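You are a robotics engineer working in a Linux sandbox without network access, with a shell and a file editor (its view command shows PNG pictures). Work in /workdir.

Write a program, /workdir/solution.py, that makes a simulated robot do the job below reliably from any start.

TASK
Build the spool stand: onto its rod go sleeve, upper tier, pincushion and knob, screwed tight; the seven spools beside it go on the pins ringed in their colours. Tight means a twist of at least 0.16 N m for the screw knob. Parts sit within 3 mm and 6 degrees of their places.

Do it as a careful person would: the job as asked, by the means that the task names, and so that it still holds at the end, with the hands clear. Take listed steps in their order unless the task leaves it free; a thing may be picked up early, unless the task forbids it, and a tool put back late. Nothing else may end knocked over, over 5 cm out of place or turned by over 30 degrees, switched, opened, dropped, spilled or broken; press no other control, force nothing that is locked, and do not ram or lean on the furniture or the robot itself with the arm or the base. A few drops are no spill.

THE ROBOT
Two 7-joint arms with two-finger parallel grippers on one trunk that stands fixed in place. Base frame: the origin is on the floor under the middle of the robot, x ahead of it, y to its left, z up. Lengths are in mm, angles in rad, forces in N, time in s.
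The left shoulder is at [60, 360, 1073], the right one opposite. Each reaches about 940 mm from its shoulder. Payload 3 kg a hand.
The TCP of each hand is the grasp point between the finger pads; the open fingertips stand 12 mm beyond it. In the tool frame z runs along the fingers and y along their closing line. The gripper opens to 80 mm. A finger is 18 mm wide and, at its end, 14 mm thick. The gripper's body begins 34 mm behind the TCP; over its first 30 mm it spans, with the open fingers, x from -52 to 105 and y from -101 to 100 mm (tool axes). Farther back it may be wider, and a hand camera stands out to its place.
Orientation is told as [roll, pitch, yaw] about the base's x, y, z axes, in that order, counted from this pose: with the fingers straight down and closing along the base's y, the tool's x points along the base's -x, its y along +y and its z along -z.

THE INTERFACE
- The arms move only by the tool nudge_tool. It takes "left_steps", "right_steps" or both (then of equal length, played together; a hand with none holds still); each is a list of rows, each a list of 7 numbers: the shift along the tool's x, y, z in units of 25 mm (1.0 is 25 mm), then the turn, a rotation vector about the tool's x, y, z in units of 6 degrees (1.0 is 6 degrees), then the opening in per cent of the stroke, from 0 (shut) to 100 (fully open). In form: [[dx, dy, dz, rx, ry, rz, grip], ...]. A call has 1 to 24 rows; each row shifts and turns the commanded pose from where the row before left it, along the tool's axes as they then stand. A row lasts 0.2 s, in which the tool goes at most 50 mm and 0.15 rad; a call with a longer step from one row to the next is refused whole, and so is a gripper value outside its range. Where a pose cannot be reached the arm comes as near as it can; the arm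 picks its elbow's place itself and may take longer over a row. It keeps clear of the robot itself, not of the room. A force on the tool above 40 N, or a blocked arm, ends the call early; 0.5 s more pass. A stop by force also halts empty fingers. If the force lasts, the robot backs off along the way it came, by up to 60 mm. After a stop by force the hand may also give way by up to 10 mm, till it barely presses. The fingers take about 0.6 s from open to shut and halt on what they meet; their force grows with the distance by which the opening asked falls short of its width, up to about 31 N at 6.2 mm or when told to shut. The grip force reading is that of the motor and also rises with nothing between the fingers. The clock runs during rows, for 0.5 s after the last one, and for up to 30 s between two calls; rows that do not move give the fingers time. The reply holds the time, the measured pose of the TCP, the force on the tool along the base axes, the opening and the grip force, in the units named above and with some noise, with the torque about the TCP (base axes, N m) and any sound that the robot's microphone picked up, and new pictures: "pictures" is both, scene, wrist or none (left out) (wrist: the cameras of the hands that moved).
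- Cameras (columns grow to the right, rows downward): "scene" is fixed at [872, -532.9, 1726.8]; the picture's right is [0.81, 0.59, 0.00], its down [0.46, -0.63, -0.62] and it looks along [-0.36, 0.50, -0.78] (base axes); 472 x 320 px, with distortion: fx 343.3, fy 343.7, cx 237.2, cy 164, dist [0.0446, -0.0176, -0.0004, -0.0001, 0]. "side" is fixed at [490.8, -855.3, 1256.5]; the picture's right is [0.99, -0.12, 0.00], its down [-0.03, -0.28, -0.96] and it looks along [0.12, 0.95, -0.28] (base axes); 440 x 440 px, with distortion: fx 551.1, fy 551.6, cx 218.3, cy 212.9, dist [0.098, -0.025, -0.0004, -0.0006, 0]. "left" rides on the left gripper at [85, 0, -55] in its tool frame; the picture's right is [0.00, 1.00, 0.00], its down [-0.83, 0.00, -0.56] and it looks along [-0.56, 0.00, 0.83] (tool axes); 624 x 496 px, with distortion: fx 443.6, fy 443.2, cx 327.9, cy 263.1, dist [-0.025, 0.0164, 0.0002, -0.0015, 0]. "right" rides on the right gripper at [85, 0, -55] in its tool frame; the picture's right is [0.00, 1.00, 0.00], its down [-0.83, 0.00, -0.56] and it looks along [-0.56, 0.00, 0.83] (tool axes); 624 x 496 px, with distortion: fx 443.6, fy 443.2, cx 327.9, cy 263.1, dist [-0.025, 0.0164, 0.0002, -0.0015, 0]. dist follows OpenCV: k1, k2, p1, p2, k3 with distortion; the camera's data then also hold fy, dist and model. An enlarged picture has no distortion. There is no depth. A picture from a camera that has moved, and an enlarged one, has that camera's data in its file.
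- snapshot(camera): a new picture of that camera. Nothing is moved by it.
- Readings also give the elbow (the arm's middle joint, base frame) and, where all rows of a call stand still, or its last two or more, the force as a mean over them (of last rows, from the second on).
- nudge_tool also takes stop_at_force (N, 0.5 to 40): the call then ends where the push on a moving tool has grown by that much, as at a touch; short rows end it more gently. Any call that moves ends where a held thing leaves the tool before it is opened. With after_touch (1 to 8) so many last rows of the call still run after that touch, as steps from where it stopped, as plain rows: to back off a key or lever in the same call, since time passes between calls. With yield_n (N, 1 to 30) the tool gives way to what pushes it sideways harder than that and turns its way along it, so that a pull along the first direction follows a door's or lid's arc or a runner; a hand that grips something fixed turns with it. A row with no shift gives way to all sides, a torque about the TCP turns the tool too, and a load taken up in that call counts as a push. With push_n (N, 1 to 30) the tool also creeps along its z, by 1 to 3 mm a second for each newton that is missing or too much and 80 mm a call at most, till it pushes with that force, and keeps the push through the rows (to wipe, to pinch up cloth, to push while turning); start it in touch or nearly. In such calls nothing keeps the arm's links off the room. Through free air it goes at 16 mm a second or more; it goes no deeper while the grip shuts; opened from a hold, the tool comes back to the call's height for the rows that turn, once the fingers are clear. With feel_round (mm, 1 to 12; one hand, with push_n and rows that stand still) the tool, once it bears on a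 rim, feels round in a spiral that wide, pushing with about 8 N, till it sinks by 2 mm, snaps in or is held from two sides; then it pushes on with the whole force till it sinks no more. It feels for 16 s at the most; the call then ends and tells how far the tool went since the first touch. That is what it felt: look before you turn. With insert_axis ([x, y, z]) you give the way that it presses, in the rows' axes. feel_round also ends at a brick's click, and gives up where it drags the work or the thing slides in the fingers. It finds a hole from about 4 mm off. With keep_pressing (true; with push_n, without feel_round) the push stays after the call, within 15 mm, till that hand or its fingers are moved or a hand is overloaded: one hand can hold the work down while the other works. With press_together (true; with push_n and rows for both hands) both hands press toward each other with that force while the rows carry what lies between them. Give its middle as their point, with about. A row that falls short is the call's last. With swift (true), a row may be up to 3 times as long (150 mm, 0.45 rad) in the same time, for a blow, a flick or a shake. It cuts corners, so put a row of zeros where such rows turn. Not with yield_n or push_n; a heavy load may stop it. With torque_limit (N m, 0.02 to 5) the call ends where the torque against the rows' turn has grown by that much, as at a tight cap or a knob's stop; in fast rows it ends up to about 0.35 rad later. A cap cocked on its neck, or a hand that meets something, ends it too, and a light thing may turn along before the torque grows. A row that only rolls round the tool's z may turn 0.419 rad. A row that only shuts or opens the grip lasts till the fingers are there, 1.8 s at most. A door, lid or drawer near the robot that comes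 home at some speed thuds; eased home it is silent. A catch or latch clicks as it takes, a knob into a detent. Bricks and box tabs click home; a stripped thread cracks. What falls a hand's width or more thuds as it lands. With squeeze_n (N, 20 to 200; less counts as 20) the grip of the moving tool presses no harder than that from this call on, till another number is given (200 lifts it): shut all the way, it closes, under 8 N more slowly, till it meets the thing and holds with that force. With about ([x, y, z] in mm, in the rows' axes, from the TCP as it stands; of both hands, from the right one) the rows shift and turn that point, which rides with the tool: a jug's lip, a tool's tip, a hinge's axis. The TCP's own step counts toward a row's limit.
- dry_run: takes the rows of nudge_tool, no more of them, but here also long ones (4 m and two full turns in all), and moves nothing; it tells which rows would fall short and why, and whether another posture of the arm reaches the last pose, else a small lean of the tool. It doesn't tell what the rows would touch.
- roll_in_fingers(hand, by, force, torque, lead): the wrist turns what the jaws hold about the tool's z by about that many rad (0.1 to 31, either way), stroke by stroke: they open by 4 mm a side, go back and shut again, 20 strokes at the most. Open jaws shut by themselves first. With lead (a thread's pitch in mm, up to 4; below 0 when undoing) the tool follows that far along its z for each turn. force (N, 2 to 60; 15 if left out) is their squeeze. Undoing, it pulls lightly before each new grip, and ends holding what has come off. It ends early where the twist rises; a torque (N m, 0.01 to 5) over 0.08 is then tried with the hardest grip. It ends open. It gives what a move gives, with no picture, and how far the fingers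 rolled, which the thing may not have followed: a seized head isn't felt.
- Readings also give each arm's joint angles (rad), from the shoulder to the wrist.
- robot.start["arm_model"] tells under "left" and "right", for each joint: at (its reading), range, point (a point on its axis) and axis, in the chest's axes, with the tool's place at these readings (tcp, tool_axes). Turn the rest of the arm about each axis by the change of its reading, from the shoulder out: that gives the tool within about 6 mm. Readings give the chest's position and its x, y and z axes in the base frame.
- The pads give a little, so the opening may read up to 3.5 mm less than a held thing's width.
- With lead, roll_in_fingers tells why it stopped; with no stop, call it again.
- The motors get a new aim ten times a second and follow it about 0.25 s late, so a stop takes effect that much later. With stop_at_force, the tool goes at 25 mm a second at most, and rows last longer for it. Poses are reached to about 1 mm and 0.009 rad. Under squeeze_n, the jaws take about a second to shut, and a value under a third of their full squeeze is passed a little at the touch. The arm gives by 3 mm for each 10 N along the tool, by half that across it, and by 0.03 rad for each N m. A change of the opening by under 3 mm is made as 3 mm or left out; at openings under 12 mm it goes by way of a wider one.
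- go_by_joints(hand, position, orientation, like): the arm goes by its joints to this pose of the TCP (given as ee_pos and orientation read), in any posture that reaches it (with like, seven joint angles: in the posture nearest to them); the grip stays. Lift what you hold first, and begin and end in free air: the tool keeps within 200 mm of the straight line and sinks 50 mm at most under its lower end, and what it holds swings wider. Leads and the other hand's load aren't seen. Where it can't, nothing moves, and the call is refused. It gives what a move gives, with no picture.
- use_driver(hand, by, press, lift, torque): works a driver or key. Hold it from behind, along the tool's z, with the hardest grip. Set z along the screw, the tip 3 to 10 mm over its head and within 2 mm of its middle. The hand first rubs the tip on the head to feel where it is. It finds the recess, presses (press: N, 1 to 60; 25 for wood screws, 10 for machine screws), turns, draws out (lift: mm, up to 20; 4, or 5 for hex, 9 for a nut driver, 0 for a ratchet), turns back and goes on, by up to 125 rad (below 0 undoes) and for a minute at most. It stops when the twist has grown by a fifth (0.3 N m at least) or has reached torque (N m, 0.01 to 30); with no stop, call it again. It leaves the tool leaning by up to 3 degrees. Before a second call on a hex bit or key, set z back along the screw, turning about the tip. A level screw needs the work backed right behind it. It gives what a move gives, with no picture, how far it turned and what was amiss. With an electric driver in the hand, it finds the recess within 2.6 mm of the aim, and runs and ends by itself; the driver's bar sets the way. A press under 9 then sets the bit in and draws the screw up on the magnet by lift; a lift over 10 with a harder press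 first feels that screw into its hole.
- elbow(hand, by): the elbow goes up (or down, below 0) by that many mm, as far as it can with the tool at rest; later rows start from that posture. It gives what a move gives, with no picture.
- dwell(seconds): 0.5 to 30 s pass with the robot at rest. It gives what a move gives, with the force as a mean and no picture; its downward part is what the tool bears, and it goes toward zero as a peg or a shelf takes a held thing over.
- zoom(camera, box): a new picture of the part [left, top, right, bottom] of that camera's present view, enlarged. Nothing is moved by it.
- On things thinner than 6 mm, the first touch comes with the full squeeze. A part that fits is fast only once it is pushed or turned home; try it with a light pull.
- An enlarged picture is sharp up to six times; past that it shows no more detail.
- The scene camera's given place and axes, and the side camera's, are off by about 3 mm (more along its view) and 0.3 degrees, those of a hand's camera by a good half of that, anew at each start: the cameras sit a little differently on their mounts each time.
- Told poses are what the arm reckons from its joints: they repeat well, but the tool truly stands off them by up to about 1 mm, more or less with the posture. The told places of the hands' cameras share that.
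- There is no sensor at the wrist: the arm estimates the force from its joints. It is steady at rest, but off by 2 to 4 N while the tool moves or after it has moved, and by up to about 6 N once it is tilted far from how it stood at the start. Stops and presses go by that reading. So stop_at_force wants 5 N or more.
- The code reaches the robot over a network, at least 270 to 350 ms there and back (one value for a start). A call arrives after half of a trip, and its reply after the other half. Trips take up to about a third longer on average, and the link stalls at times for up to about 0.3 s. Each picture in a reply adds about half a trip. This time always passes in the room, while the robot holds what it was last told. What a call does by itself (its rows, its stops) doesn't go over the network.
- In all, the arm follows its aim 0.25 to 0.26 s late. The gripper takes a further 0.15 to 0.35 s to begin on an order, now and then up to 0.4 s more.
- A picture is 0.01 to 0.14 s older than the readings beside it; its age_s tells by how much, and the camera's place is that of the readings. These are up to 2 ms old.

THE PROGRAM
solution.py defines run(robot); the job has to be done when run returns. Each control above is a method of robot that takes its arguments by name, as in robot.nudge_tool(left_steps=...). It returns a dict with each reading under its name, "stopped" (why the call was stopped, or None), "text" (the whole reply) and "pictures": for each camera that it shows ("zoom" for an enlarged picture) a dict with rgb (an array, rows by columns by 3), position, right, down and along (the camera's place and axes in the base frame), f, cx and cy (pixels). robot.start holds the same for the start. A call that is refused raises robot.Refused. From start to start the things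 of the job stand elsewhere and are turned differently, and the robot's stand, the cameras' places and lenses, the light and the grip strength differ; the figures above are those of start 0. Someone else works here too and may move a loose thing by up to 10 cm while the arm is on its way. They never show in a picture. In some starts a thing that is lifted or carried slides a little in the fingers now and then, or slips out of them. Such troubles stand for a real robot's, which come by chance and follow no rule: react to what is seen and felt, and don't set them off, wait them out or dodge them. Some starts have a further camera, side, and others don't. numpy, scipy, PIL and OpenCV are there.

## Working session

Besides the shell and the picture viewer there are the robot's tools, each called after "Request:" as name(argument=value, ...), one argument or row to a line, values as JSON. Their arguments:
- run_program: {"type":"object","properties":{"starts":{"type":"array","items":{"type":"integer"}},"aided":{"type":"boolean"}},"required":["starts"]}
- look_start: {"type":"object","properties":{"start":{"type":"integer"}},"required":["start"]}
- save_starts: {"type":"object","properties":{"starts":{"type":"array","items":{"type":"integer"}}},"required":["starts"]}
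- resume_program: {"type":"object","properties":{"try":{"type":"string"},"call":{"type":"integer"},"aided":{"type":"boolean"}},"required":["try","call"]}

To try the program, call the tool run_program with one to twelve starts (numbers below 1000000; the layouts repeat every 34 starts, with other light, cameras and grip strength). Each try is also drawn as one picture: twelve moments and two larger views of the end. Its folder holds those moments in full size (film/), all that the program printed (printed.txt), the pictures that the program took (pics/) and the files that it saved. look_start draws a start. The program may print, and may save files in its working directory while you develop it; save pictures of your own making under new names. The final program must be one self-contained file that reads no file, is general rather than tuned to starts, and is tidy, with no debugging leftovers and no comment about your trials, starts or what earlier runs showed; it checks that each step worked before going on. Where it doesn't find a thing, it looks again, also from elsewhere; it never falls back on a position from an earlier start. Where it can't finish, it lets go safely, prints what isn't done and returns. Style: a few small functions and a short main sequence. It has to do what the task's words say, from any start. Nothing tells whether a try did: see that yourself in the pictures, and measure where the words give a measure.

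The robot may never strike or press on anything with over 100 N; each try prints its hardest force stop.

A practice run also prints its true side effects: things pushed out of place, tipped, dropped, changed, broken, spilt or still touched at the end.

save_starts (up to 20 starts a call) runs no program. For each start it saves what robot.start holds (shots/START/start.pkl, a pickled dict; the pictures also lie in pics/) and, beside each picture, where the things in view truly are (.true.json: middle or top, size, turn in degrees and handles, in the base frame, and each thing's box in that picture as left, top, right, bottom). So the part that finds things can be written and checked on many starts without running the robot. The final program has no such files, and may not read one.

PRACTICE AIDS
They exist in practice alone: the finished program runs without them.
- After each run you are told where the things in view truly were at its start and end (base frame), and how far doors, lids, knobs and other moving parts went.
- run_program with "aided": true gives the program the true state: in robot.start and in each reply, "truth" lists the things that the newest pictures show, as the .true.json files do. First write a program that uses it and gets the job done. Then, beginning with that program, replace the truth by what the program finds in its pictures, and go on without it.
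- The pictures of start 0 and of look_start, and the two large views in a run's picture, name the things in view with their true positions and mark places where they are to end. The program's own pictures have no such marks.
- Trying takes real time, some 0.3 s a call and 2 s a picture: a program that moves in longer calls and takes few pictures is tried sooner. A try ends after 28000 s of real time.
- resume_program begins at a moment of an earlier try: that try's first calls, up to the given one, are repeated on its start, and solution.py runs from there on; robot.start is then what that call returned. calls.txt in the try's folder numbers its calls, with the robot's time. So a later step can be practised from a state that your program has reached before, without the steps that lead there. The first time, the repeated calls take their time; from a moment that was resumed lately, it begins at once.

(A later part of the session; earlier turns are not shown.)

View /workdir/k236.png

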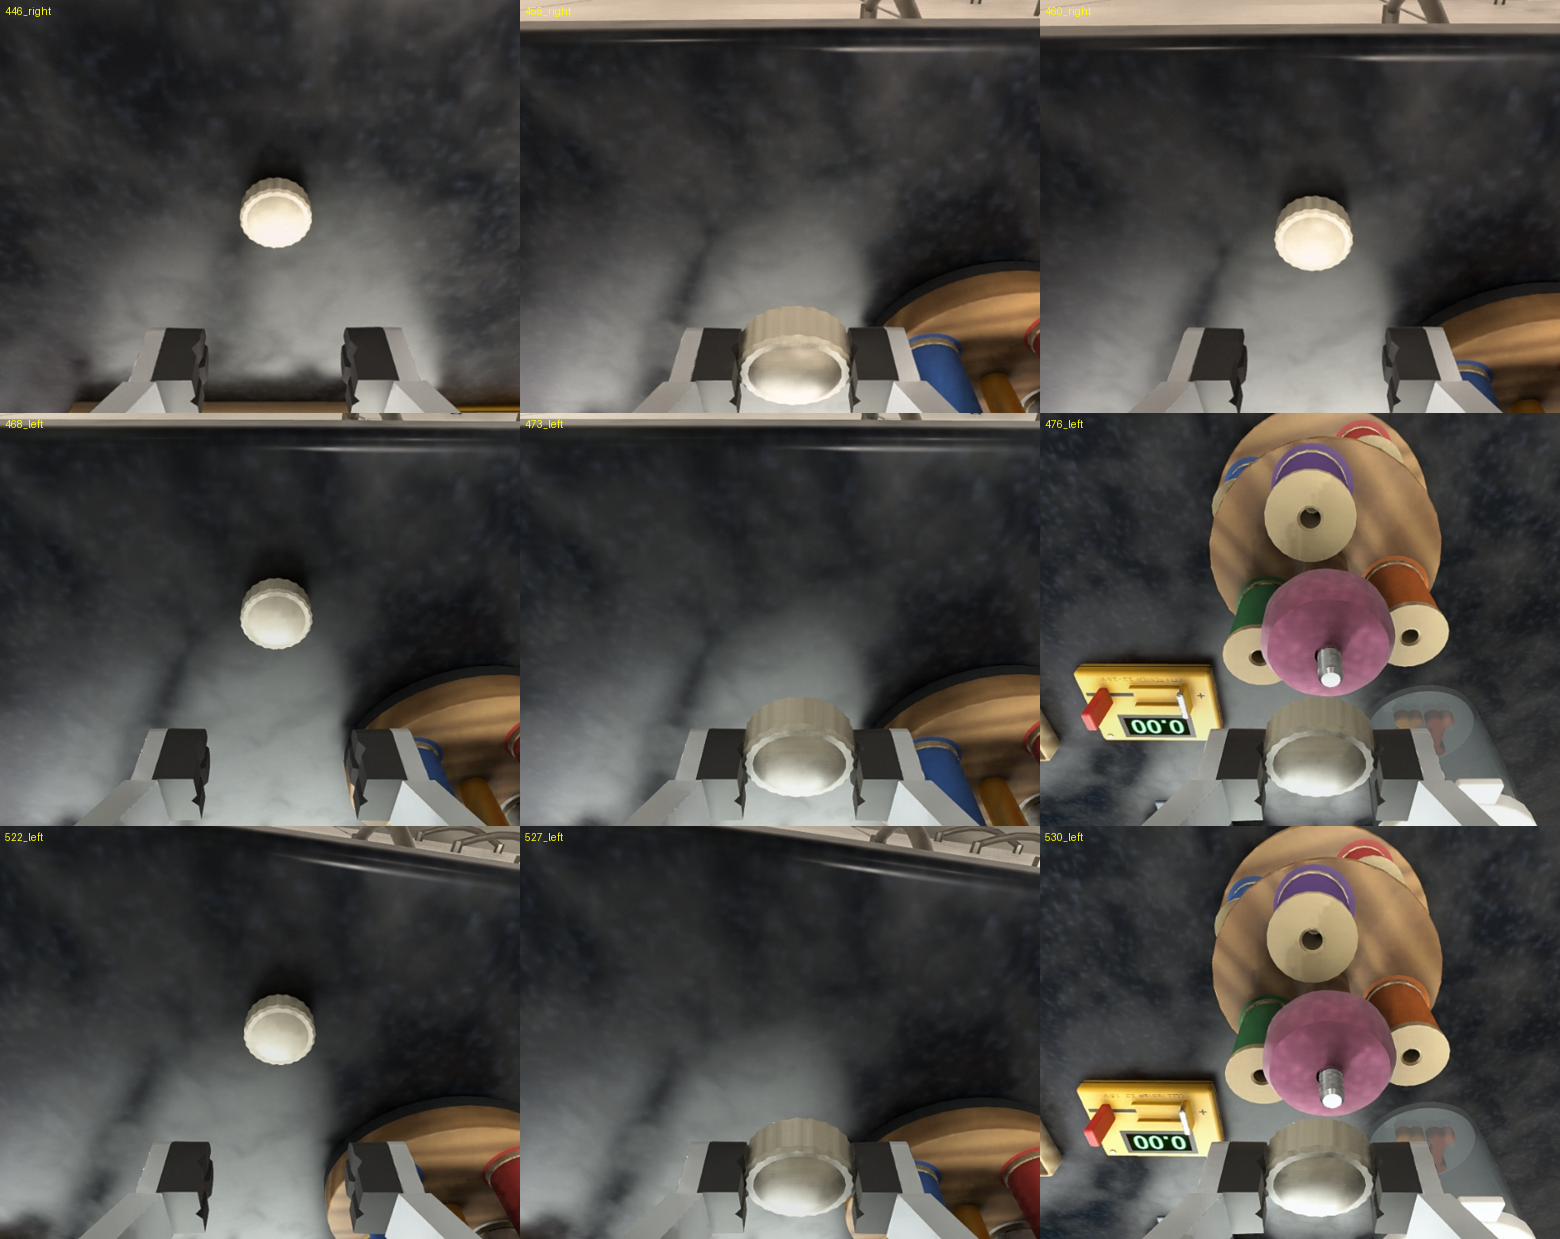

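```bash
cd /workdir; cat mk.sh; echo ----; ls *.py; echo ----; cat dev*main*.py 2>/dev/null | head -150
```

```text
#!/bin/bash
cat /workdir/src/*.py /workdir/devtail.py "$@" > /workdir/solution.py
----
ca.py
chk.py
cl.py
common.py
cv.py
dev.py
devdrop.py
devknob.py
devscrew.py
devtail.py
e1.py
e2.py
ed.py
feas.py
final_027.py
fing.py
geo.py
lay.py
lib.py
load.py
mont.py
plan_test.py
prof.py
rl.py
scenes.py
sm.py
solution.py
sv.py
t1.py
t13.py
t14.py
t15.py
t16.py
t17.py
t18.py
t19.py
t2.py
t20.py
t21.py
t22.py
t23.py
t24.py
t25.py
t26.py
t27.py
t28.py
t29.py
t30.py
t31.py
t32.py
t33.py
t4.py
t5.py
t6.py
t7.py
t8.py
t9.py
tile.py
----
```

```bash
cd /workdir; cat devtail.py; echo; cat src/d_eye.py
```

```text
import pickle as _pk, traceback as _tb, time as _time
_S = dict(truth={}, n=0, t=0, planner=None, now={})
def _short(n): return {'spool stand base':'base','upper tier':'tier','brass sleeve':'sleeve','screw knob':'knob'}.get(n,n.replace('cotton ',''))
_F = open('log.txt', 'w'); _print = print; _ALL = []
def _P(*a, **k): _print(*a, file=_F, flush=True)
def print(*a, **k):
    _P(*a)
    s = ' '.join(map(str, a))
    if s.startswith(('Setback', 'END', 'Not done', 'The stand', 'Trace')) or 'line ' in s[:200] and 'File' in s: _print(s[-400:] if 'File' in s else s[:110])
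class _Spy:
    def __init__(s, robot): s._r = robot; s.start = robot.start; s.Refused = robot.Refused
    def __getattr__(s, name):
        def call(**k):
            r = getattr(s._r, name)(**k); _S['n'] += 1; _S['t'] = r.get('time_s', _S['t']); _S['reply'] = r
            T = r.get('truth'); _ALL.append((_S['n'], name, k, {a: b for a, b in r.items() if a not in ('pictures', 'text', 'truth')}))
            if T and r.get('pictures'):
                _S['now'] = {}
                for t in T:
                    n = _short(t['name']); old = _S['truth'].get(n); _S['truth'][n] = _S['now'][n] = t
                    if old and n not in ('press stud','dog biscuit','thread reel') and sum(_short(u['name']) == n for u in T) == 1 and _S.get('part') not in ('knob', 'base') and n != _S.get('part') and 'foot_top_z' in t and (np.linalg.norm(np.array(old['centre']) - t['centre']) > 2.5 or abs(t['tilt']-old['tilt']) > 3):
                        print('   !! MOVED', n, old['centre'], '->', t['centre'], 'tilt', t['tilt'], 'call', _S['n'])
            if r.get('stopped') and "row's line" not in r['stopped']: print('   !! stopped', _S['n'], r['stopped'][:150])
            for line in r.get('text', '').split('\n'):
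                if any(w in line for w in ('sound', 'heard', 'thud', 'crack', 'click')): print('   !! text', _S['n'], line[:200])
            return r
        return call
def _parts(): return [(p.name, p.place.copy(), p.axes.copy(), p.mounted) for p in _S['planner'].parts.values()]
def _tint(p): return np.median(p.lens['rgb'].reshape(-1,3)/(p.rgb.reshape(-1,3)+1e-3),0)
def _log(tag, part, before, picture):
    t = _S['now'].get(part.name); fit = _S.get('fit', (0, 0, -1))
    _P('  %3d %5.0fs %-5s %-12s at %s d %s tilt %.1f share %.2f %s' % (_S['n'], _S['t'], tag, part.name, part.place.round(1), (part.place - before).round(1), np.degrees(np.arccos(min(part.axes[2, 2], 1))), fit[2], 'err %s truetilt %s' % (np.round(part.middle - t['centre'], 1), t['tilt']) if t and picture else ''))
    if picture: _pk.dump(dict(tag=tag, name=part.name, place=part.place, axes=part.axes, share=fit[2], position=picture.position, shot=picture.lens, usable=picture.usable > 0, tint=_tint(picture), parts=_parts(), reply={k: v for k, v in _S['reply'].items() if k != 'pictures'}, scene=_S['reply']['pictures'].get('scene')), open('c%03d_%s.pkl' % (_S['n'], tag), 'wb'))
def _wrap(owner, name):
    def deco(f):
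        old = owner[name] if isinstance(owner, dict) else getattr(owner, name)
        new = lambda *a, **k: f(old, *a, **k)
        owner.__setitem__(name, new) if isinstance(owner, dict) else setattr(owner, name, new)
    return deco
_G = globals()
@_wrap(_G, 'align')
def _(old, *a): r = old(*a); _S['fit'] = r; return r
@_wrap(Errand, 'look')
def _(old, s): _S['pic'] = None; _S['pic'] = old(s); return _S['pic']
@_wrap(Errand, 'sight')
def _(old, s, picture, part, reach):
    before = part.place.copy(); _S['fit'] = (0, 0, -1)
    try: old(s, picture, part, reach)
    finally: _log('sight', part, before, picture)
@_wrap(Errand, 'check_load')
def _(old, s):
    before = s.part.place.copy()
    try: return old(s)
    finally: _log('load', s.part, before, _S['pic'])
@_wrap(_G, 'lower_load')
def _(old, arm, level, marks=()):
    r = old(arm, level, marks); _P('  %3d %5.0fs lowered left %.1f' % (_S['n'], _S['t'], r)); return r
@_wrap(_G, 'tighten')
def _(old, arm):
    i = len(_ALL); r = old(arm); h = arm.hand
    _P('  TWIST', r, ' '.join('%.0f:%.2f%s' % (np.degrees(x[h+'_orientation'][2]), x[h+'_ft_torque'][2], 'S' if x['stopped'] else '') for _, _, _, x in _ALL[i:])); return r
@_wrap(Errand, 'way_to')
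def _(old, s, goal):
    r = old(s, goal); _P('  %3d way to %s %s' % (_S['n'], goal.round(), 'level %.0f' % r[0][1, 2] if r else 'NONE')); return r
@_wrap(Watch, 'likenesses')
def _(old, s, shot, busy):
    L = list(old(s, shot, busy))
    if any(v < 0.62 for _, v in L): _P('   !! watch', _S['n'], [(n, round(float(v), 2)) for n, v in L if v < 0.62]); _pk.dump((s.before.lens, shot), open('w%03d.pkl' % _S['n'], 'wb'))
    return L
@_wrap(_G, 'find_parts')
def _(old, pictures, base):
    _pk.dump([(p.lens, p.position, p.usable > 0, _tint(p)) for p in pictures], open('views_%d.pkl' % _S['n'], 'wb'))
    r = old(pictures, base); _P('scene', _S['n'], len(r), ' '.join('%s%s %s' % (n[:4], '^' * p.mounted + '_' * bool(p.lying), p.place[:2].round()) for n, p in r.items())); return r
@_wrap(Planner, 'trim_clutter')
def _(old, s):
    _S['planner'] = s; c = s.clutter; _pk.dump((c, s.spots), open('scene_%d.pkl' % _S['n'], 'wb')); old(s); _P('trim', (c - s.clutter).max())
@_wrap(Planner, 'next_move')
def _(old, s):
    _pk.dump(dict(parts=_parts()), open('c%03d_rest.pkl' % _S['n'], 'wb')); m = old(s)
    if m:
        _S['part'] = m.part.name
        _P('MOVE call %d %s %s %s take %s leave %s cost %.0f' % (_S['n'], m.part.name, 'seat' if m.target.host else 'PARK', m.arm.hand, m.take.round(), m.leave.round(), m.cost))
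    return m
_run = run
def run(robot):
    np.set_printoptions(suppress=True)
    try: _run(_Spy(robot))
    except Exception: print(_tb.format_exc()[-900:])
    _pk.dump(_ALL, open('all.pkl', 'wb'))
    print('END calls', _S['n'], 'time', _S['t'], 'cpu %.0f' % _time.process_time())



# ---------------------------------------------------------------- pictures and edge fitting

def unit(v):
    return v / (np.linalg.norm(v, axis=-1, keepdims=True) + 1e-9)


def lookup(image, pixels):
    """The image's values at these pixel positions (any shape), zero outside."""
    flat = pixels.reshape(-1, 2).astype(np.float32)
    grid = np.resize(flat, (len(flat) // 1024 + 1, 1024, 2))
    values = cv2.remap(image, grid, None, cv2.INTER_LINEAR).reshape(-1, *image.shape[2:])
    return values[:len(flat)].reshape(pixels.shape[:-1] + image.shape[2:])


def edge_field(rgb, faint=5.0):
    """Per pixel the cosine and sine of twice the edge normal's angle, fading with contrast."""
    smooth = cv2.GaussianBlur(rgb, (0, 0), 0.8)
    du, dv = (cv2.Sobel(smooth, -1, *order, scale=1 / 8) for order in ((1, 0), (0, 1)))
    uu, vv, uv = (du * du).sum(2), (dv * dv).sum(2), (du * dv).sum(2)
    return np.dstack([uu - vv, 2 * uv]) / (uu + vv + faint ** 2)[..., None]


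def doubled(normals):
    u, v = normals[..., 0], normals[..., 1]
    return np.stack([u * u - v * v, 2 * u * v], -1)


class Camera:
    """A pinhole with lens distortion; `usable` is 0 at the border and on the fingers."""

    def __init__(self, position, axes, lens):
        self.position, self.axes, self.lens = position, axes, lens
        self.usable = np.pad(np.ones(np.array(lens["rgb"].shape[:2]) - 6, np.float32), 3)

    def pixels(self, points):
        x, y, depth = np.moveaxis((points - self.position) @ self.axes.T, -1, 0)
        x, y = (np.clip(v / np.maximum(depth, 1.0), -2, 2) for v in (x, y))
        (k1, k2, p1, p2, _), lens, r2 = self.lens["dist"], self.lens, x * x + y * y
        grow = 1 + k1 * r2 + k2 * r2 * r2
        return np.stack([lens["cx"] + lens["f"] * (x * grow + 2 * p1 * x * y + p2 * (r2 + 2 * x * x)),
                         lens["cy"] + lens["fy"] * (y * grow + 2 * p2 * x * y + p1 * (r2 + 2 * y * y))], -1)

    def mask_fingers(self, tcp, axes, opening):
        half = opening / 2
        for side in (-1, 1):
            for box in (((-10, 10), (half - 1, half + 15), (-11, 13)), ((-11, 11), (half + 6, half + 27), (-36, -9))):
                corners = np.array(list(product(*box))) * [1, side, 1]
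                outline_px = self.pixels(tcp + corners @ axes.T).round().astype(np.int32)
                cv2.fillConvexPoly(self.usable, cv2.convexHull(outline_px), 0)
        self.usable = cv2.erode(self.usable, np.ones((5, 5)))

    def shows(self, pixels):
        return lookup(self.usable, pixels) > 0.99


class Picture(Camera):
    def __init__(self, shot, position, tint=1.0):
        super().__init__(position, np.array([shot[k] for k in ("right", "down", "along")]), shot)
        self.rgb = (shot["rgb"] / tint).astype(np.float32)

    @cached_property
    def field(self):
        return cv2.GaussianBlur(edge_field(self.rgb), (0, 0), 1.0)

    def edge_steps(self, pixels, normals, span=7):
        """Offsets along each normal and the weight of a colour step there."""
        offsets = np.arange(-span - 1.0, span + 1.5, 0.5)
        line = pixels[:, None] + offsets[:, None] * normals[:, None]
        along = normals[:, None, ::-1] * [1, -1]
        colours = sum(lookup(self.rgb, line + k * along) for k in (-1, 0, 1)) / 3
        slope = np.linalg.norm(ndimage.gaussian_filter1d(colours, 1.6, axis=1, order=1), axis=2) * 2
        before, here, after = slope[:, :-2], slope[:, 1:-1], slope[:, 2:]
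        peak = (here > before) & (here >= after)
        centre = 0.25 * (after - before) / np.maximum(2 * here - before - after, 1e-6)
        return offsets[1:-1] + np.where(peak, centre, 0), peak * here ** 2 / (here ** 2 + 6.0 ** 2)


def edge_samples(picture, points, tangents, origin, freedoms):
    """Pixels and normals of edge points, and how the pixels move with each freedom."""
    pixels = picture.pixels(points)
    normals = unit(picture.pixels(points + 0.1 * tangents) - pixels)[:, ::-1] * [1, -1]
    motion = freedoms[:, :3] + np.cross(np.radians(freedoms[:, 3:]), (points - origin)[:, None])
    return pixels, normals, (picture.pixels(points[:, None] + 0.01 * motion) - pixels[:, None]) / 0.01


def coarse_match(pictures, samples, reach):
    """The grid point, within `reach` of the first freedoms, where the edge directions agree best."""
    gain = np.abs(np.vstack([flow for _, _, flow in samples])).mean(0).max(1)
    ticks = [np.linspace(-r, r, 2 * min(int(r * g / 2.5) + 1, 40) + 1) for r, g in zip(reach, gain)]
    grid = np.array(list(product(*ticks)), np.float32)
    votes = -1e-3 * np.linalg.norm(grid, axis=1)
    for picture, (pixels, normals, flow) in zip(pictures, samples):
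        moved = pixels.astype(np.float32) + np.tensordot(grid, flow[:, :len(reach)].astype(np.float32), (1, 1))
        votes += lookup(picture.field, moved).reshape(len(grid), -1) @ doubled(normals).ravel()
    return grid[np.argmax(votes)]


def fine_match(pictures, samples):
    """Robust least squares over all freedoms; also gives the share of edges that were met."""
    slopes = np.vstack([np.einsum("nkd,nd->nk", flow, normals) for _, normals, flow in samples])
    offsets, strength = map(np.vstack, zip(*(picture.edge_steps(pixels, normals)
                                             for picture, (pixels, normals, _) in zip(pictures, samples))))
    amounts = np.zeros(slopes.shape[1])
    for width in np.geomspace(3.0, 1.0, 10):
        miss = offsets - (slopes @ amounts)[:, None]
        weight = strength * np.exp(-0.5 * (miss / width) ** 2)
        weight /= np.maximum(weight.sum(1, keepdims=True), 1)
        met = weight.sum(1)
        amounts += np.linalg.solve((slopes.T * met) @ slopes + 4 * np.eye(len(amounts)),
                                   slopes.T @ (weight * miss).sum(1) - 4 * amounts)
    return amounts, met.mean()


def align(pictures, edges, place, axes, freedoms, reach):
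    """Moves a body until its edges lie on those in the pictures.

    `edges(picture, place, axes)` gives the visible edge points and tangents. A freedom is a
    shift and a turn; the first ones are searched within `reach`. Returns the place, the axes
    and the share of edges met (0 where too little is in view).
    """
    freedoms, share = np.array(freedoms, float), 0.0
    for stage in ("coarse", "fine", "fine"):
        samples = [edge_samples(picture, *edges(picture, place, axes), place, freedoms) for picture in pictures]
        if sum(len(pixels) for pixels, _, _ in samples) < 20:
            return place, axes, 0.0
        if stage == "coarse":
            twist = coarse_match(pictures, samples, reach) @ freedoms[:len(reach)]
        else:
            amounts, share = fine_match(pictures, samples)
            twist = amounts @ freedoms
        place, axes = place + twist[:3], Rotation.from_rotvec(twist[3:], degrees=True).as_matrix() @ axes
    return place, axes, share


def shifts(directions):
    return [[*direction, 0, 0, 0] for direction in directions]


def turns(directions):
    return [[0, 0, 0, *direction] for direction in directions]


# Edges of a fully open finger that its hand's camera sees, in the tool frame.
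FINGER_EDGES = np.array([[(9, 54.2, 7.6), (9, 54.1, -4.6)], [(9, 49.2, 7.6), (9, 49.25, -4.6)],
                         [(9, 48, -5.4), (9, 41, -5.35)], [(8, 48.2, -5.4), (-8, 48.35, -5.15)],
                         [(9, 53, 9.5), (9, 41, 9.45)], [(-9, 47, -5.2), (-9, 41, -5.1)]])
CAMERA_MOUNT = np.array([85.0, 0.0, -55.0])


class HandCamera:
    """Learns its true place on the tool and its colour cast from the open fingers in view."""

    def __init__(self):
        self.mounts, self.greys = [], []

    def learn(self, shot, tcp, axes):
        lines = np.vstack([FINGER_EDGES, FINGER_EDGES * [1, -1, 1]])
        points = np.linspace(lines[:, 0], lines[:, 1], 12).reshape(-1, 3)
        tangents = np.tile(unit(lines[:, 1] - lines[:, 0]), (12, 1))
        picture = Picture(shot, tcp + axes @ CAMERA_MOUNT)
        place, _, share = align([picture], lambda _, at, turn: (at + points @ turn.T, tangents @ turn.T),
                                tcp, axes, shifts(2 * picture.axes), [2.5, 2.5, 4])
        if share > 0.55:
            pads = np.array(list(product([9], [-47, -45, -43, 43, 45, 47], range(-3, 7))))
            self.mounts.append(CAMERA_MOUNT + axes.T @ (tcp - place))
            self.greys.append(lookup(picture.rgb, picture.pixels(place + pads @ axes.T)).mean(0))

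    def picture(self, shot, tcp, axes, opening):
        if opening > 79 and len(self.mounts) < 12:
            self.learn(shot, tcp, axes)
        grey = np.mean(self.greys or [np.ones(3)], 0)
        picture = Picture(shot, tcp + axes @ np.median(self.mounts or [CAMERA_MOUNT], 0), grey / grey.mean())
        picture.mask_fingers(tcp, axes, opening)
        return picture
```

```bash
cd /workdir; ./mk.sh; wc -l solution.py
```

```text
1995 solution.py
```

Request:
resume_program(
  try="027_start236",
  call=503,
  aided=true,
)

```text
start 236: the program ran to its end; ended at 4991 s after 1228 calls; force stops 0; side effects: none; picture: runs/028_start236/film.png
truly, at the start (base frame, mm): spool stand base middle [794.0, 80.0, 996.0], turned 107.0 degrees; brass sleeve middle [771.0, -87.0, 937.0], turned -18.0 degrees; upper tier middle [683.0, -111.0, 940.0], turned -95.0 degrees; pincushion middle [782.0, -245.0, 921.0], turned 150.0 degrees; red cotton spool middle [610.0, 265.0, 932.0], turned -67.0 degrees; blue cotton spool middle [624.0, 192.0, 932.0], turned 144.0 degrees; yellow cotton spool middle [749.0, 210.0, 932.0], turned 171.0 degrees; white cotton spool middle [870.0, 219.0, 932.0], turned -122.0 degrees; green cotton spool middle [679.0, 339.0, 932.0], turned 155.0 degrees; orange cotton spool middle [644.0, 64.0, 932.0], turned 35.0 degrees; purple cotton spool middle [695.0, 222.0, 932.0], turned 179.0 degrees; screw knob middle [716.0, -255.0, 919.0], turned -4.0 degrees; bobbin winder crank middle [875.0, 430.0, 961.0], turned to 0.0 degrees (shut 0.0, open 360.0); vacuum pump knob middle [970.0, 180.0, 1103.0], slid to -0.0 (shut 0.0, open 42.0)
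truly, at the end (base frame, mm): spool stand base middle [752.0, 76.0, 996.0], turned 107.0 degrees; brass sleeve middle [753.0, 76.0, 961.0], turned -16.0 degrees; upper tier middle [752.0, 76.0, 1018.0], turned -140.0 degrees; pincushion middle [752.0, 75.0, 1059.0], turned 150.0 degrees; red cotton spool middle [711.0, 98.0, 956.0], turned -73.0 degrees; blue cotton spool middle [730.0, 35.0, 956.0], turned 153.0 degrees; yellow cotton spool middle [794.0, 53.0, 956.0], turned -97.0 degrees; white cotton spool middle [774.0, 118.0, 956.0], turned -146.0 degrees; green cotton spool middle [776.0, 47.0, 1018.0], turned -127.0 degrees; orange cotton spool middle [765.0, 112.0, 1018.0], turned 88.0 degrees; purple cotton spool middle [715.0, 69.0, 1018.0], turned -174.0 degrees; screw knob middle [652.0, -34.0, 919.0], turned -4.0 degrees
truly, parts that move: bobbin winder crank turns from 0 (shut) to 360 (open) degrees: 0 at the start, 0 to 0 on the way, 0 at the end; vacuum pump knob slides from 0 (shut) to 42 (open) mm: -0 at the start, -0 to -0 on the way, -0 at the end; vacuum treat jar lid turns from 0 (shut) to 100 (open) degrees: -0 at the start, -0 to -0 on the way, -0 at the end; vacuum release button slides from 0 (shut) to 3 (open) mm: -0 at the start, -0 to -0 on the way, -0 at the end; stud press lever turns from 0 (shut) to 42 (open) degrees: -0 at the start, -0 to -0 on the way, -0 at the end; tester contact slides from 0 (shut) to 22 (open) mm: -0 at the start, -0 to -0 on the way, -0 at the end; thread drawer slides from 0 (shut) to 361 (open) mm: 0 at the start, 0 to 0 on the way, 0 at the end; winder bobbin cup turns from 0 (shut) to 360 (open) degrees: 0 at the start, 0 to 0 on the way, 0 at the end
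Setback: not found: tier, pincushion, red spool, blue spool, purple spool
Setback: not found: tier, pincushion, red spool, blue spool, purple spool
Setback: not found: tier, pincushion, red spool, blue spool, purple spool, white spool
Setback: not found: tier, pincushion, red spool, blue spool, purple spool
Setback: not found: tier, pincushion, red spool, blue spool, purple spool
Setback: not found: tier, pincushion, red spool, yellow spool, blue spool, purple spool, white spool
Setback: not found: tier, pincushion, yellow spool, blue spool, purple spool
Setback: not found: tier, pincushion, red spool, blue spool, purple spool
Setback: not found: tier, pincushion, orange spool, yellow spool, blue spool, purple spool
Setback: not found: tier, pincushion, red spool, orange spool, blue spool, purple spool
Setback: not found: tier, pincushion, red spool, blue spool, purple spool
Setback: not found: tier, pincushion, red spool, orange spool, blue spool, purple spool
Setback: not found: tier, pincushion, red spool, blue spool, purple spool
Setback: not found: tier, pincushion, red spool, orange spool, blue spool, purple spool, sleeve
Setback: not found: tier, pincushion, red spool, yellow spool, blue spool, purple spool
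Setback: not found: tier, pincushion, red spool, orange spool, blue spool, purple spool
Setback: not found: tier, pincushion, red spool, orange spool, blue spool, purple spool
Setback: not found: tier, pincushion, red spool, blue spool, purple spool, white spool
Setback: not found: tier, pincushion, red spool, blue spool, purple spool
Setback: not found: tier, pincushion, red spool, orange spool, blue spool, purple spool
Not done: the tier is not mounted; the pincushion is not mounted; the red spool is not mounted; the orange spo
END calls 1228 time 4990.7 cpu 2644
```

```bash
cd /workdir; cat src/f_find.py
```

```text
# ---------------------------------------------------------------- finding the parts

def ground_grid(pictures, cell, margin=330.0):
    """Points of the counter's plane around the middles of the pictures."""
    middles = np.array([p.position + p.axes[2] * (COUNTER - p.position[2]) / p.axes[2, 2] for p in pictures])
    xs, ys = (np.arange(middles[:, k].min() - margin, middles[:, k].max() + margin, cell) for k in (0, 1))
    return np.stack(np.meshgrid(xs, ys, [COUNTER], indexing="ij"), -1)[:, :, 0].astype(np.float32)


def from_above(picture, grid, height):
    """The picture laid onto the grid at this height over the counter, and where it has data."""
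    coarse = picture.pixels(grid[::4, ::4] + height * UP).astype(np.float32)
    pixels = cv2.warpAffine(coarse, 4.0 * np.eye(2, 3), grid.shape[1::-1], borderMode=cv2.BORDER_REPLICATE)
    return lookup(picture.rgb, pixels), picture.shows(pixels)


def round_faces(pictures, kind):
    """Foot places under the level discs that have the size and height of this kind's face."""
    cell, (radius, height) = 1.5, kind.face
    grid = ground_grid(pictures, cell)
    total, views = 0.0, 0.0
    for picture in pictures:
        rgb, seen = from_above(picture, grid, height)
        total, views = total + edge_field(rgb) * seen[..., None], views + seen
    half = int(radius / cell) + 4
    offsets = np.dstack(np.meshgrid(*[np.arange(-half, half + 1.0)] * 2))
    rim = np.exp(-0.5 * (np.linalg.norm(offsets, axis=2) - radius / cell) ** 2)
    kernel = doubled(unit(offsets)) * (rim / rim.sum())[..., None]
    mean = total / (views + 0.5)[..., None]
    score = sum(cv2.filter2D(mean[..., k], -1, kernel[..., k]) for k in (0, 1))
    peaks = np.argwhere((score == ndimage.maximum_filter(score, half)) & (score > 0.4))
    return [(grid[at].astype(float), score[at]) for at in map(tuple, peaks)]


def ring_points(centre, radius, height):
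    return centre + height * UP + radius * heading(np.arange(0.0, 360.0, 10.0))


def colour_at(pictures, points, parts):
    """The median colour of those points that are in sight, without the brightest where glare pales them."""
    colours = np.vstack([lookup(p.rgb, p.pixels(points))[in_sight(p, points, parts)] for p in pictures])
    if not len(colours):
        return np.array([0.0, 255.0, 255.0])
    count = max(len(colours) // 4 + 1, (colours.max(1) < 230).sum())
    return np.median(colours[np.argsort(colours.sum(1))[:count]], 0)


def colour_gap(rgb, hue):
    """0 for the same hue, about 1 for one 60 degrees off, or between white and a full colour."""
    red, green, blue = np.moveaxis(rgb, -1, 0)
    fullness = np.minimum((1 - rgb.min(-1) / (rgb.max(-1) + 1)) / 0.3, 1.0)
    seen = fullness * np.exp(1j * np.arctan2(3 ** 0.5 * (green - blue), 2 * red - green - blue))
    return np.abs(seen - (0 if hue is None else np.exp(1j * np.radians(hue))))


def darkest_view(pictures, points):
    """The colours of these points without glare, which moves with the view."""
    darkest = np.full(points.shape, 255.0, np.float32)
    for picture in pictures:
        pixels = picture.pixels(points)
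        rgb = lookup(picture.rgb, pixels)
        darker = picture.shows(pixels) & (rgb[..., 0] < darkest[..., 0])
        darkest[darker] = rgb[darker]
    return darkest


def looks_bare(pictures, points):
    red, _, blue = np.moveaxis(darkest_view(pictures, points), -1, 0)
    return (red < 90) & (red - blue < 14)


def has_room(pictures, place, radius, known):
    """Whether this place is clear of the known parts and has bare counter about it."""
    return (all(np.linalg.norm((place - other.middle)[:2]) > radius + other.kind.radius - 8 for other in known)
            and looks_bare(pictures, ring_points(place, radius + 9, 0)).mean() > 0.5)


def fit_any_turn(pictures, part, parts, reach=2.0):
    """Fits a part from each way that it may be turned, takes the best and returns its share."""
    fits, middle, first = [], part.middle, part.axes
    period = 180 if part.lying else 360 if part.riders else 360 / part.kind.pins[0] if part.kind.pins else 1
    for yaw in np.arange(0.0, period, 15.0):
        axes = upright(yaw) @ first
        part.put(middle - axes[:, 2] * part.kind.height / 2, axes)
        fits.append(locate(pictures, part, parts, reach, 8.0))
    place, axes, share = max(fits, key=lambda fit: fit[2])
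    part.put(place, axes)
    return share


def find_standing(pictures, names, known):
    """Those of the named parts that stand upright on the counter, clear of the known ones."""
    found = []
    for kind in dict.fromkeys(WANTED[name][0] for name in names):
        wanted = [name for name in names if WANTED[name][0] is kind]
        spots, costs = [], []
        for place, score in round_faces(pictures, kind):
            if has_room(pictures, place, kind.radius, known + found):
                rgb = colour_at(pictures, ring_points(place, *kind.swatch), [Part("", kind, place)] + known + found)
                spots.append(place)
                costs.append([min(colour_gap(rgb, WANTED[name][1]) + 2 * (0.9 - score), 1.2) for name in wanted])
        for row, column in zip(*linear_sum_assignment(np.reshape(costs, (-1, len(wanted))))):
            part = Part(wanted[column], kind, spots[row])
            if costs[row][column] < 1.2 and fit_any_turn(pictures, part, known + found) > 0.3:
                found.append(part)
    return found


def find_lying(pictures, name, known):
    """A spool or the sleeve on its side, as a list of one or none: first its colour, then its edges."""
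    (kind, hue), cell = WANTED[name], 2.5
    grid, fits = ground_grid(pictures, cell), []
    rgb = darkest_view(pictures, grid + 1.4 * kind.radius * UP)
    patches = (colour_gap(rgb, hue) < 0.55) & (rgb.max(-1) > (100 if hue is None else 40))
    labels, _ = ndimage.label(ndimage.binary_opening(ndimage.binary_closing(patches), np.ones((2, 2))))
    areas = np.bincount(labels.ravel()) * cell ** 2 / (2 * kind.radius * kind.height)
    for label in np.flatnonzero((areas > 0.2) & (areas < 1.7)):
        middle = grid[labels == label].mean(0)
        if has_room(pictures, middle, kind.radius, known):
            part = Part(name, kind, middle + [-kind.height / 2, 0, kind.radius], ON_ITS_SIDE)
            fits.append((fit_any_turn(pictures, part, known, 8.0), part))
    return [part for share, part in sorted(fits, key=lambda fit: fit[0])[-1:] if share > 0.35]


def assign_seats(pictures, parts):
    """Gives each part its host and seat; a spool's pin is the one ringed in its colour."""
    base, tier = parts["base"], parts["tier"]
    level = BASE.pins[2]
    for name in ("sleeve", "tier", "pincushion", "knob"):
        parts[name].host, parts[name].seat = base, level * UP
        level += parts[name].kind.height
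    spools = {parts[f"{colour} spool"]: hue for colour, hue in THREAD_HUES.items()}
    seats = [(host, at + host.kind.pins[2] * UP) for host in (base, tier) for at in pin_places(*host.kind.pins[:2])]
    seats = [(host, seat) for host, seat in seats
             if not any(spool.mounted and spool.host is host and np.allclose(spool.seat, seat) for spool in spools)]
    rings = [colour_at(pictures, ring_points(host.place + host.axes @ seat, 12, 0), parts.values())
             for host, seat in seats]
    loose = [spool for spool in spools if not spool.mounted]
    costs = [[colour_gap(rgb, spools[spool]) ** 2 for rgb in rings] for spool in loose]
    for spool, column in zip(loose, linear_sum_assignment(np.reshape(costs, (len(loose), len(rings))))[1]):
        spool.host, spool.seat = seats[column]


def find_stand(pictures, base):
    """Finds the base again, with what it carries."""
    fits = []
    for place in [base.place, *(place for place, _ in round_faces(pictures, BASE))]:
        base.put(place, base.axes)
        fits.append((fit_any_turn(pictures, base, []), base.place, base.axes))
    base.put(*max(fits, key=lambda fit: fit[0])[1:])
    return base.family()


def find_parts(pictures, base=None):
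    """The parts in these pictures by name. One that has left its seat is looked for with the loose ones."""
    stand = find_stand(pictures, base) if base else []
    found = [part for part in stand if part.riders or not in_view(pictures, part, stand)
             or locate(pictures, part, stand, 1.0)[2] > 0.3 or part is base]
    found += find_standing(pictures, [name for name in WANTED if name not in [part.name for part in found]], found)
    for name, (kind, _) in WANTED.items():
        if kind in (SPOOL, SLEEVE) and name not in [part.name for part in found]:
            found += find_lying(pictures, name, found)
    parts = {part.name: part for part in found}
    for part in stand:
        if parts.setdefault(part.name, part) is not part:
            part.host.riders.remove(part)
    return parts


# ---------------------------------------------------------------- mapping the rest of the counter

def edge_agreement(pictures, grid, height):
    """How well the pictures agree that a level edge lies at this height, and their number."""
    total, power, views = 0.0, 0.0, 0.0
    for picture in pictures:
        rgb, seen = from_above(picture, grid, height)
        grey = cv2.GaussianBlur(np.sqrt(rgb @ np.float32([0.5, 0.35, 0.15])), (0, 0), 0.7)
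        slope = cv2.Sobel(grey, -1, 1, 0, scale=1 / 8) + 1j * cv2.Sobel(grey, -1, 0, 1, scale=1 / 8)
        slope *= cv2.erode(seen.astype(np.float32), np.ones((5, 5))) / np.hypot(np.abs(slope), 0.25)
        total, power, views = total + slope, power + np.abs(slope) ** 2, views + seen
    pairs = np.maximum(views * (views - 1), 2)
    return cv2.GaussianBlur((np.abs(total) ** 2 - power) / pairs, (0, 0), 1.5), views


def height_map(pictures, grid):
    """Heights over the counter of the edges that several pictures agree on."""
    cell, levels = grid[1, 0, 0] - grid[0, 0, 0], np.arange(0.0, 160.0, 5.0)
    scores = []
    for height in levels:
        agreement, views = edge_agreement(pictures, grid, height)
        scores.append((agreement * np.minimum(views / 3.5, 1)).astype(np.float32))
    votes = np.zeros((len(levels), *grid.shape[:2]), np.uint8)
    for picture in pictures:
        rays = grid[::2, ::2] - picture.position
        rays = rays[picture.shows(picture.pixels(grid[::2, ::2]))]
        reach = (COUNTER + levels[:, None] - picture.position[2]) / rays[:, 2]
        cells = (picture.position[:2] + reach[..., None] * rays[:, :2] - grid[0, 0, :2]) / cell
        along = np.array([lookup(score, at[:, ::-1]) for score, at in zip(scores, cells)])
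        best = along.argmax(0)
        rival = np.where(np.abs(np.arange(len(levels))[:, None] - best) > 4, along, 0).max(0)
        sure = np.flatnonzero((along.max(0) > 0.3) & (along.max(0) > rival + 0.12))
        hit = np.zeros(votes.shape, bool)
        hit[(best[sure], *cells[best[sure], sure].round().astype(int).clip(0, np.array(grid.shape[:2]) - 1).T)] = True
        votes += ndimage.maximum_filter(hit, (3, 2, 2))
    solid = votes >= 2
    labels, _ = ndimage.label(solid, np.ones((3, 3, 3)))
    solid &= (np.bincount(labels.ravel()) > 60)[labels]
    return (solid * levels[:, None, None]).max(0)


def covering_posts(grid, mask, top):
    """A few posts of this height that cover the mask."""
    cell = grid[1, 0, 0] - grid[0, 0, 0]
    depth, posts = ndimage.distance_transform_edt(mask) * cell, []
    points, depth = grid[mask][:, :2], depth[mask]
    uncovered = depth > 0
    while uncovered.any():
        gaps = np.linalg.norm(points - points[uncovered][np.argmax(depth[uncovered])], axis=1)
        best = np.argmax(np.where(gaps <= depth + 3, depth - 0.01 * gaps, -1))
        posts.append([*points[best], depth[best] - 2, top])
        uncovered &= np.linalg.norm(points - points[best], axis=1) > depth[best] + 6
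    return posts


def clutter_posts(grid, heights, bare):
    """Posts over the raised patches. A small patch counts only beside something on the counter."""
    posts, beside = [], ndimage.distance_transform_edt(bare)
    for low, high, cells in ((20, 40, 2), (40, 70, 18), (70, 110, 8), (110, 160, 0)):
        patches = ndimage.binary_closing((heights >= low) & (heights < high), iterations=2)
        labels, count = ndimage.label(ndimage.binary_dilation(patches, iterations=3))
        for patch in (patches & (labels == label) for label in range(1, count + 1)):
            if patch.sum() > 150 or (patch.sum() > 12 and np.median(beside[patch]) < cells):
                top = COUNTER + np.percentile(heights[patch], 90) + 1
                posts += covering_posts(grid, ndimage.binary_fill_holes(patch), top)
    posts = np.reshape(posts, (-1, 4))
    # The top of a tall thing lies outside the pictures: behind its rim, take it to be taller.
    unseen = posts[posts[:, 3] > COUNTER + 112]
    unseen[:, :2] += 42 * unit(unseen[:, :2])
    unseen[:, 3] = COUNTER + 225
    return np.vstack([posts, unseen])


def map_counter(pictures, parts):
    """Posts that cover the clutter, and spots [x, y, free radius] of the bare counter."""
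    cell = 2.5
    grid = ground_grid(pictures, cell)
    heights, bare = height_map(pictures, grid), looks_bare(pictures, grid)
    for x, y, radius, top in posts_of(parts):
        near = np.linalg.norm(grid[..., :2] - [x, y], axis=2) < radius + 10
        heights[near & (heights < top + 25 - COUNTER)] = 0
        bare |= near
    labels, _ = ndimage.label(ndimage.binary_opening(bare, iterations=3))
    counter = ndimage.binary_closing(labels == np.argmax(np.bincount(labels[labels > 0])), iterations=3)
    outline_cells = cv2.convexHull(np.argwhere(counter)[:, ::-1].astype(np.int32))
    inland = ndimage.binary_erosion(cv2.fillConvexPoly(np.zeros(bare.shape, np.uint8), outline_cells, 1), iterations=8)
    posts = clutter_posts(grid, heights * inland, bare | ~inland)
    posts = posts[(posts[:, 2] > 3) | (room_among(posts, posts_of(parts)) > 17)]    # halos of the parts
    spots = np.dstack([grid[..., :2], ndimage.distance_transform_edt(counter) * cell])[::8, ::8].reshape(-1, 3)
    spots[:, 2] = np.minimum(spots[:, 2], room_among(spots, posts))
    return posts, spots[spots[:, 2] > 30].astype(float)
```

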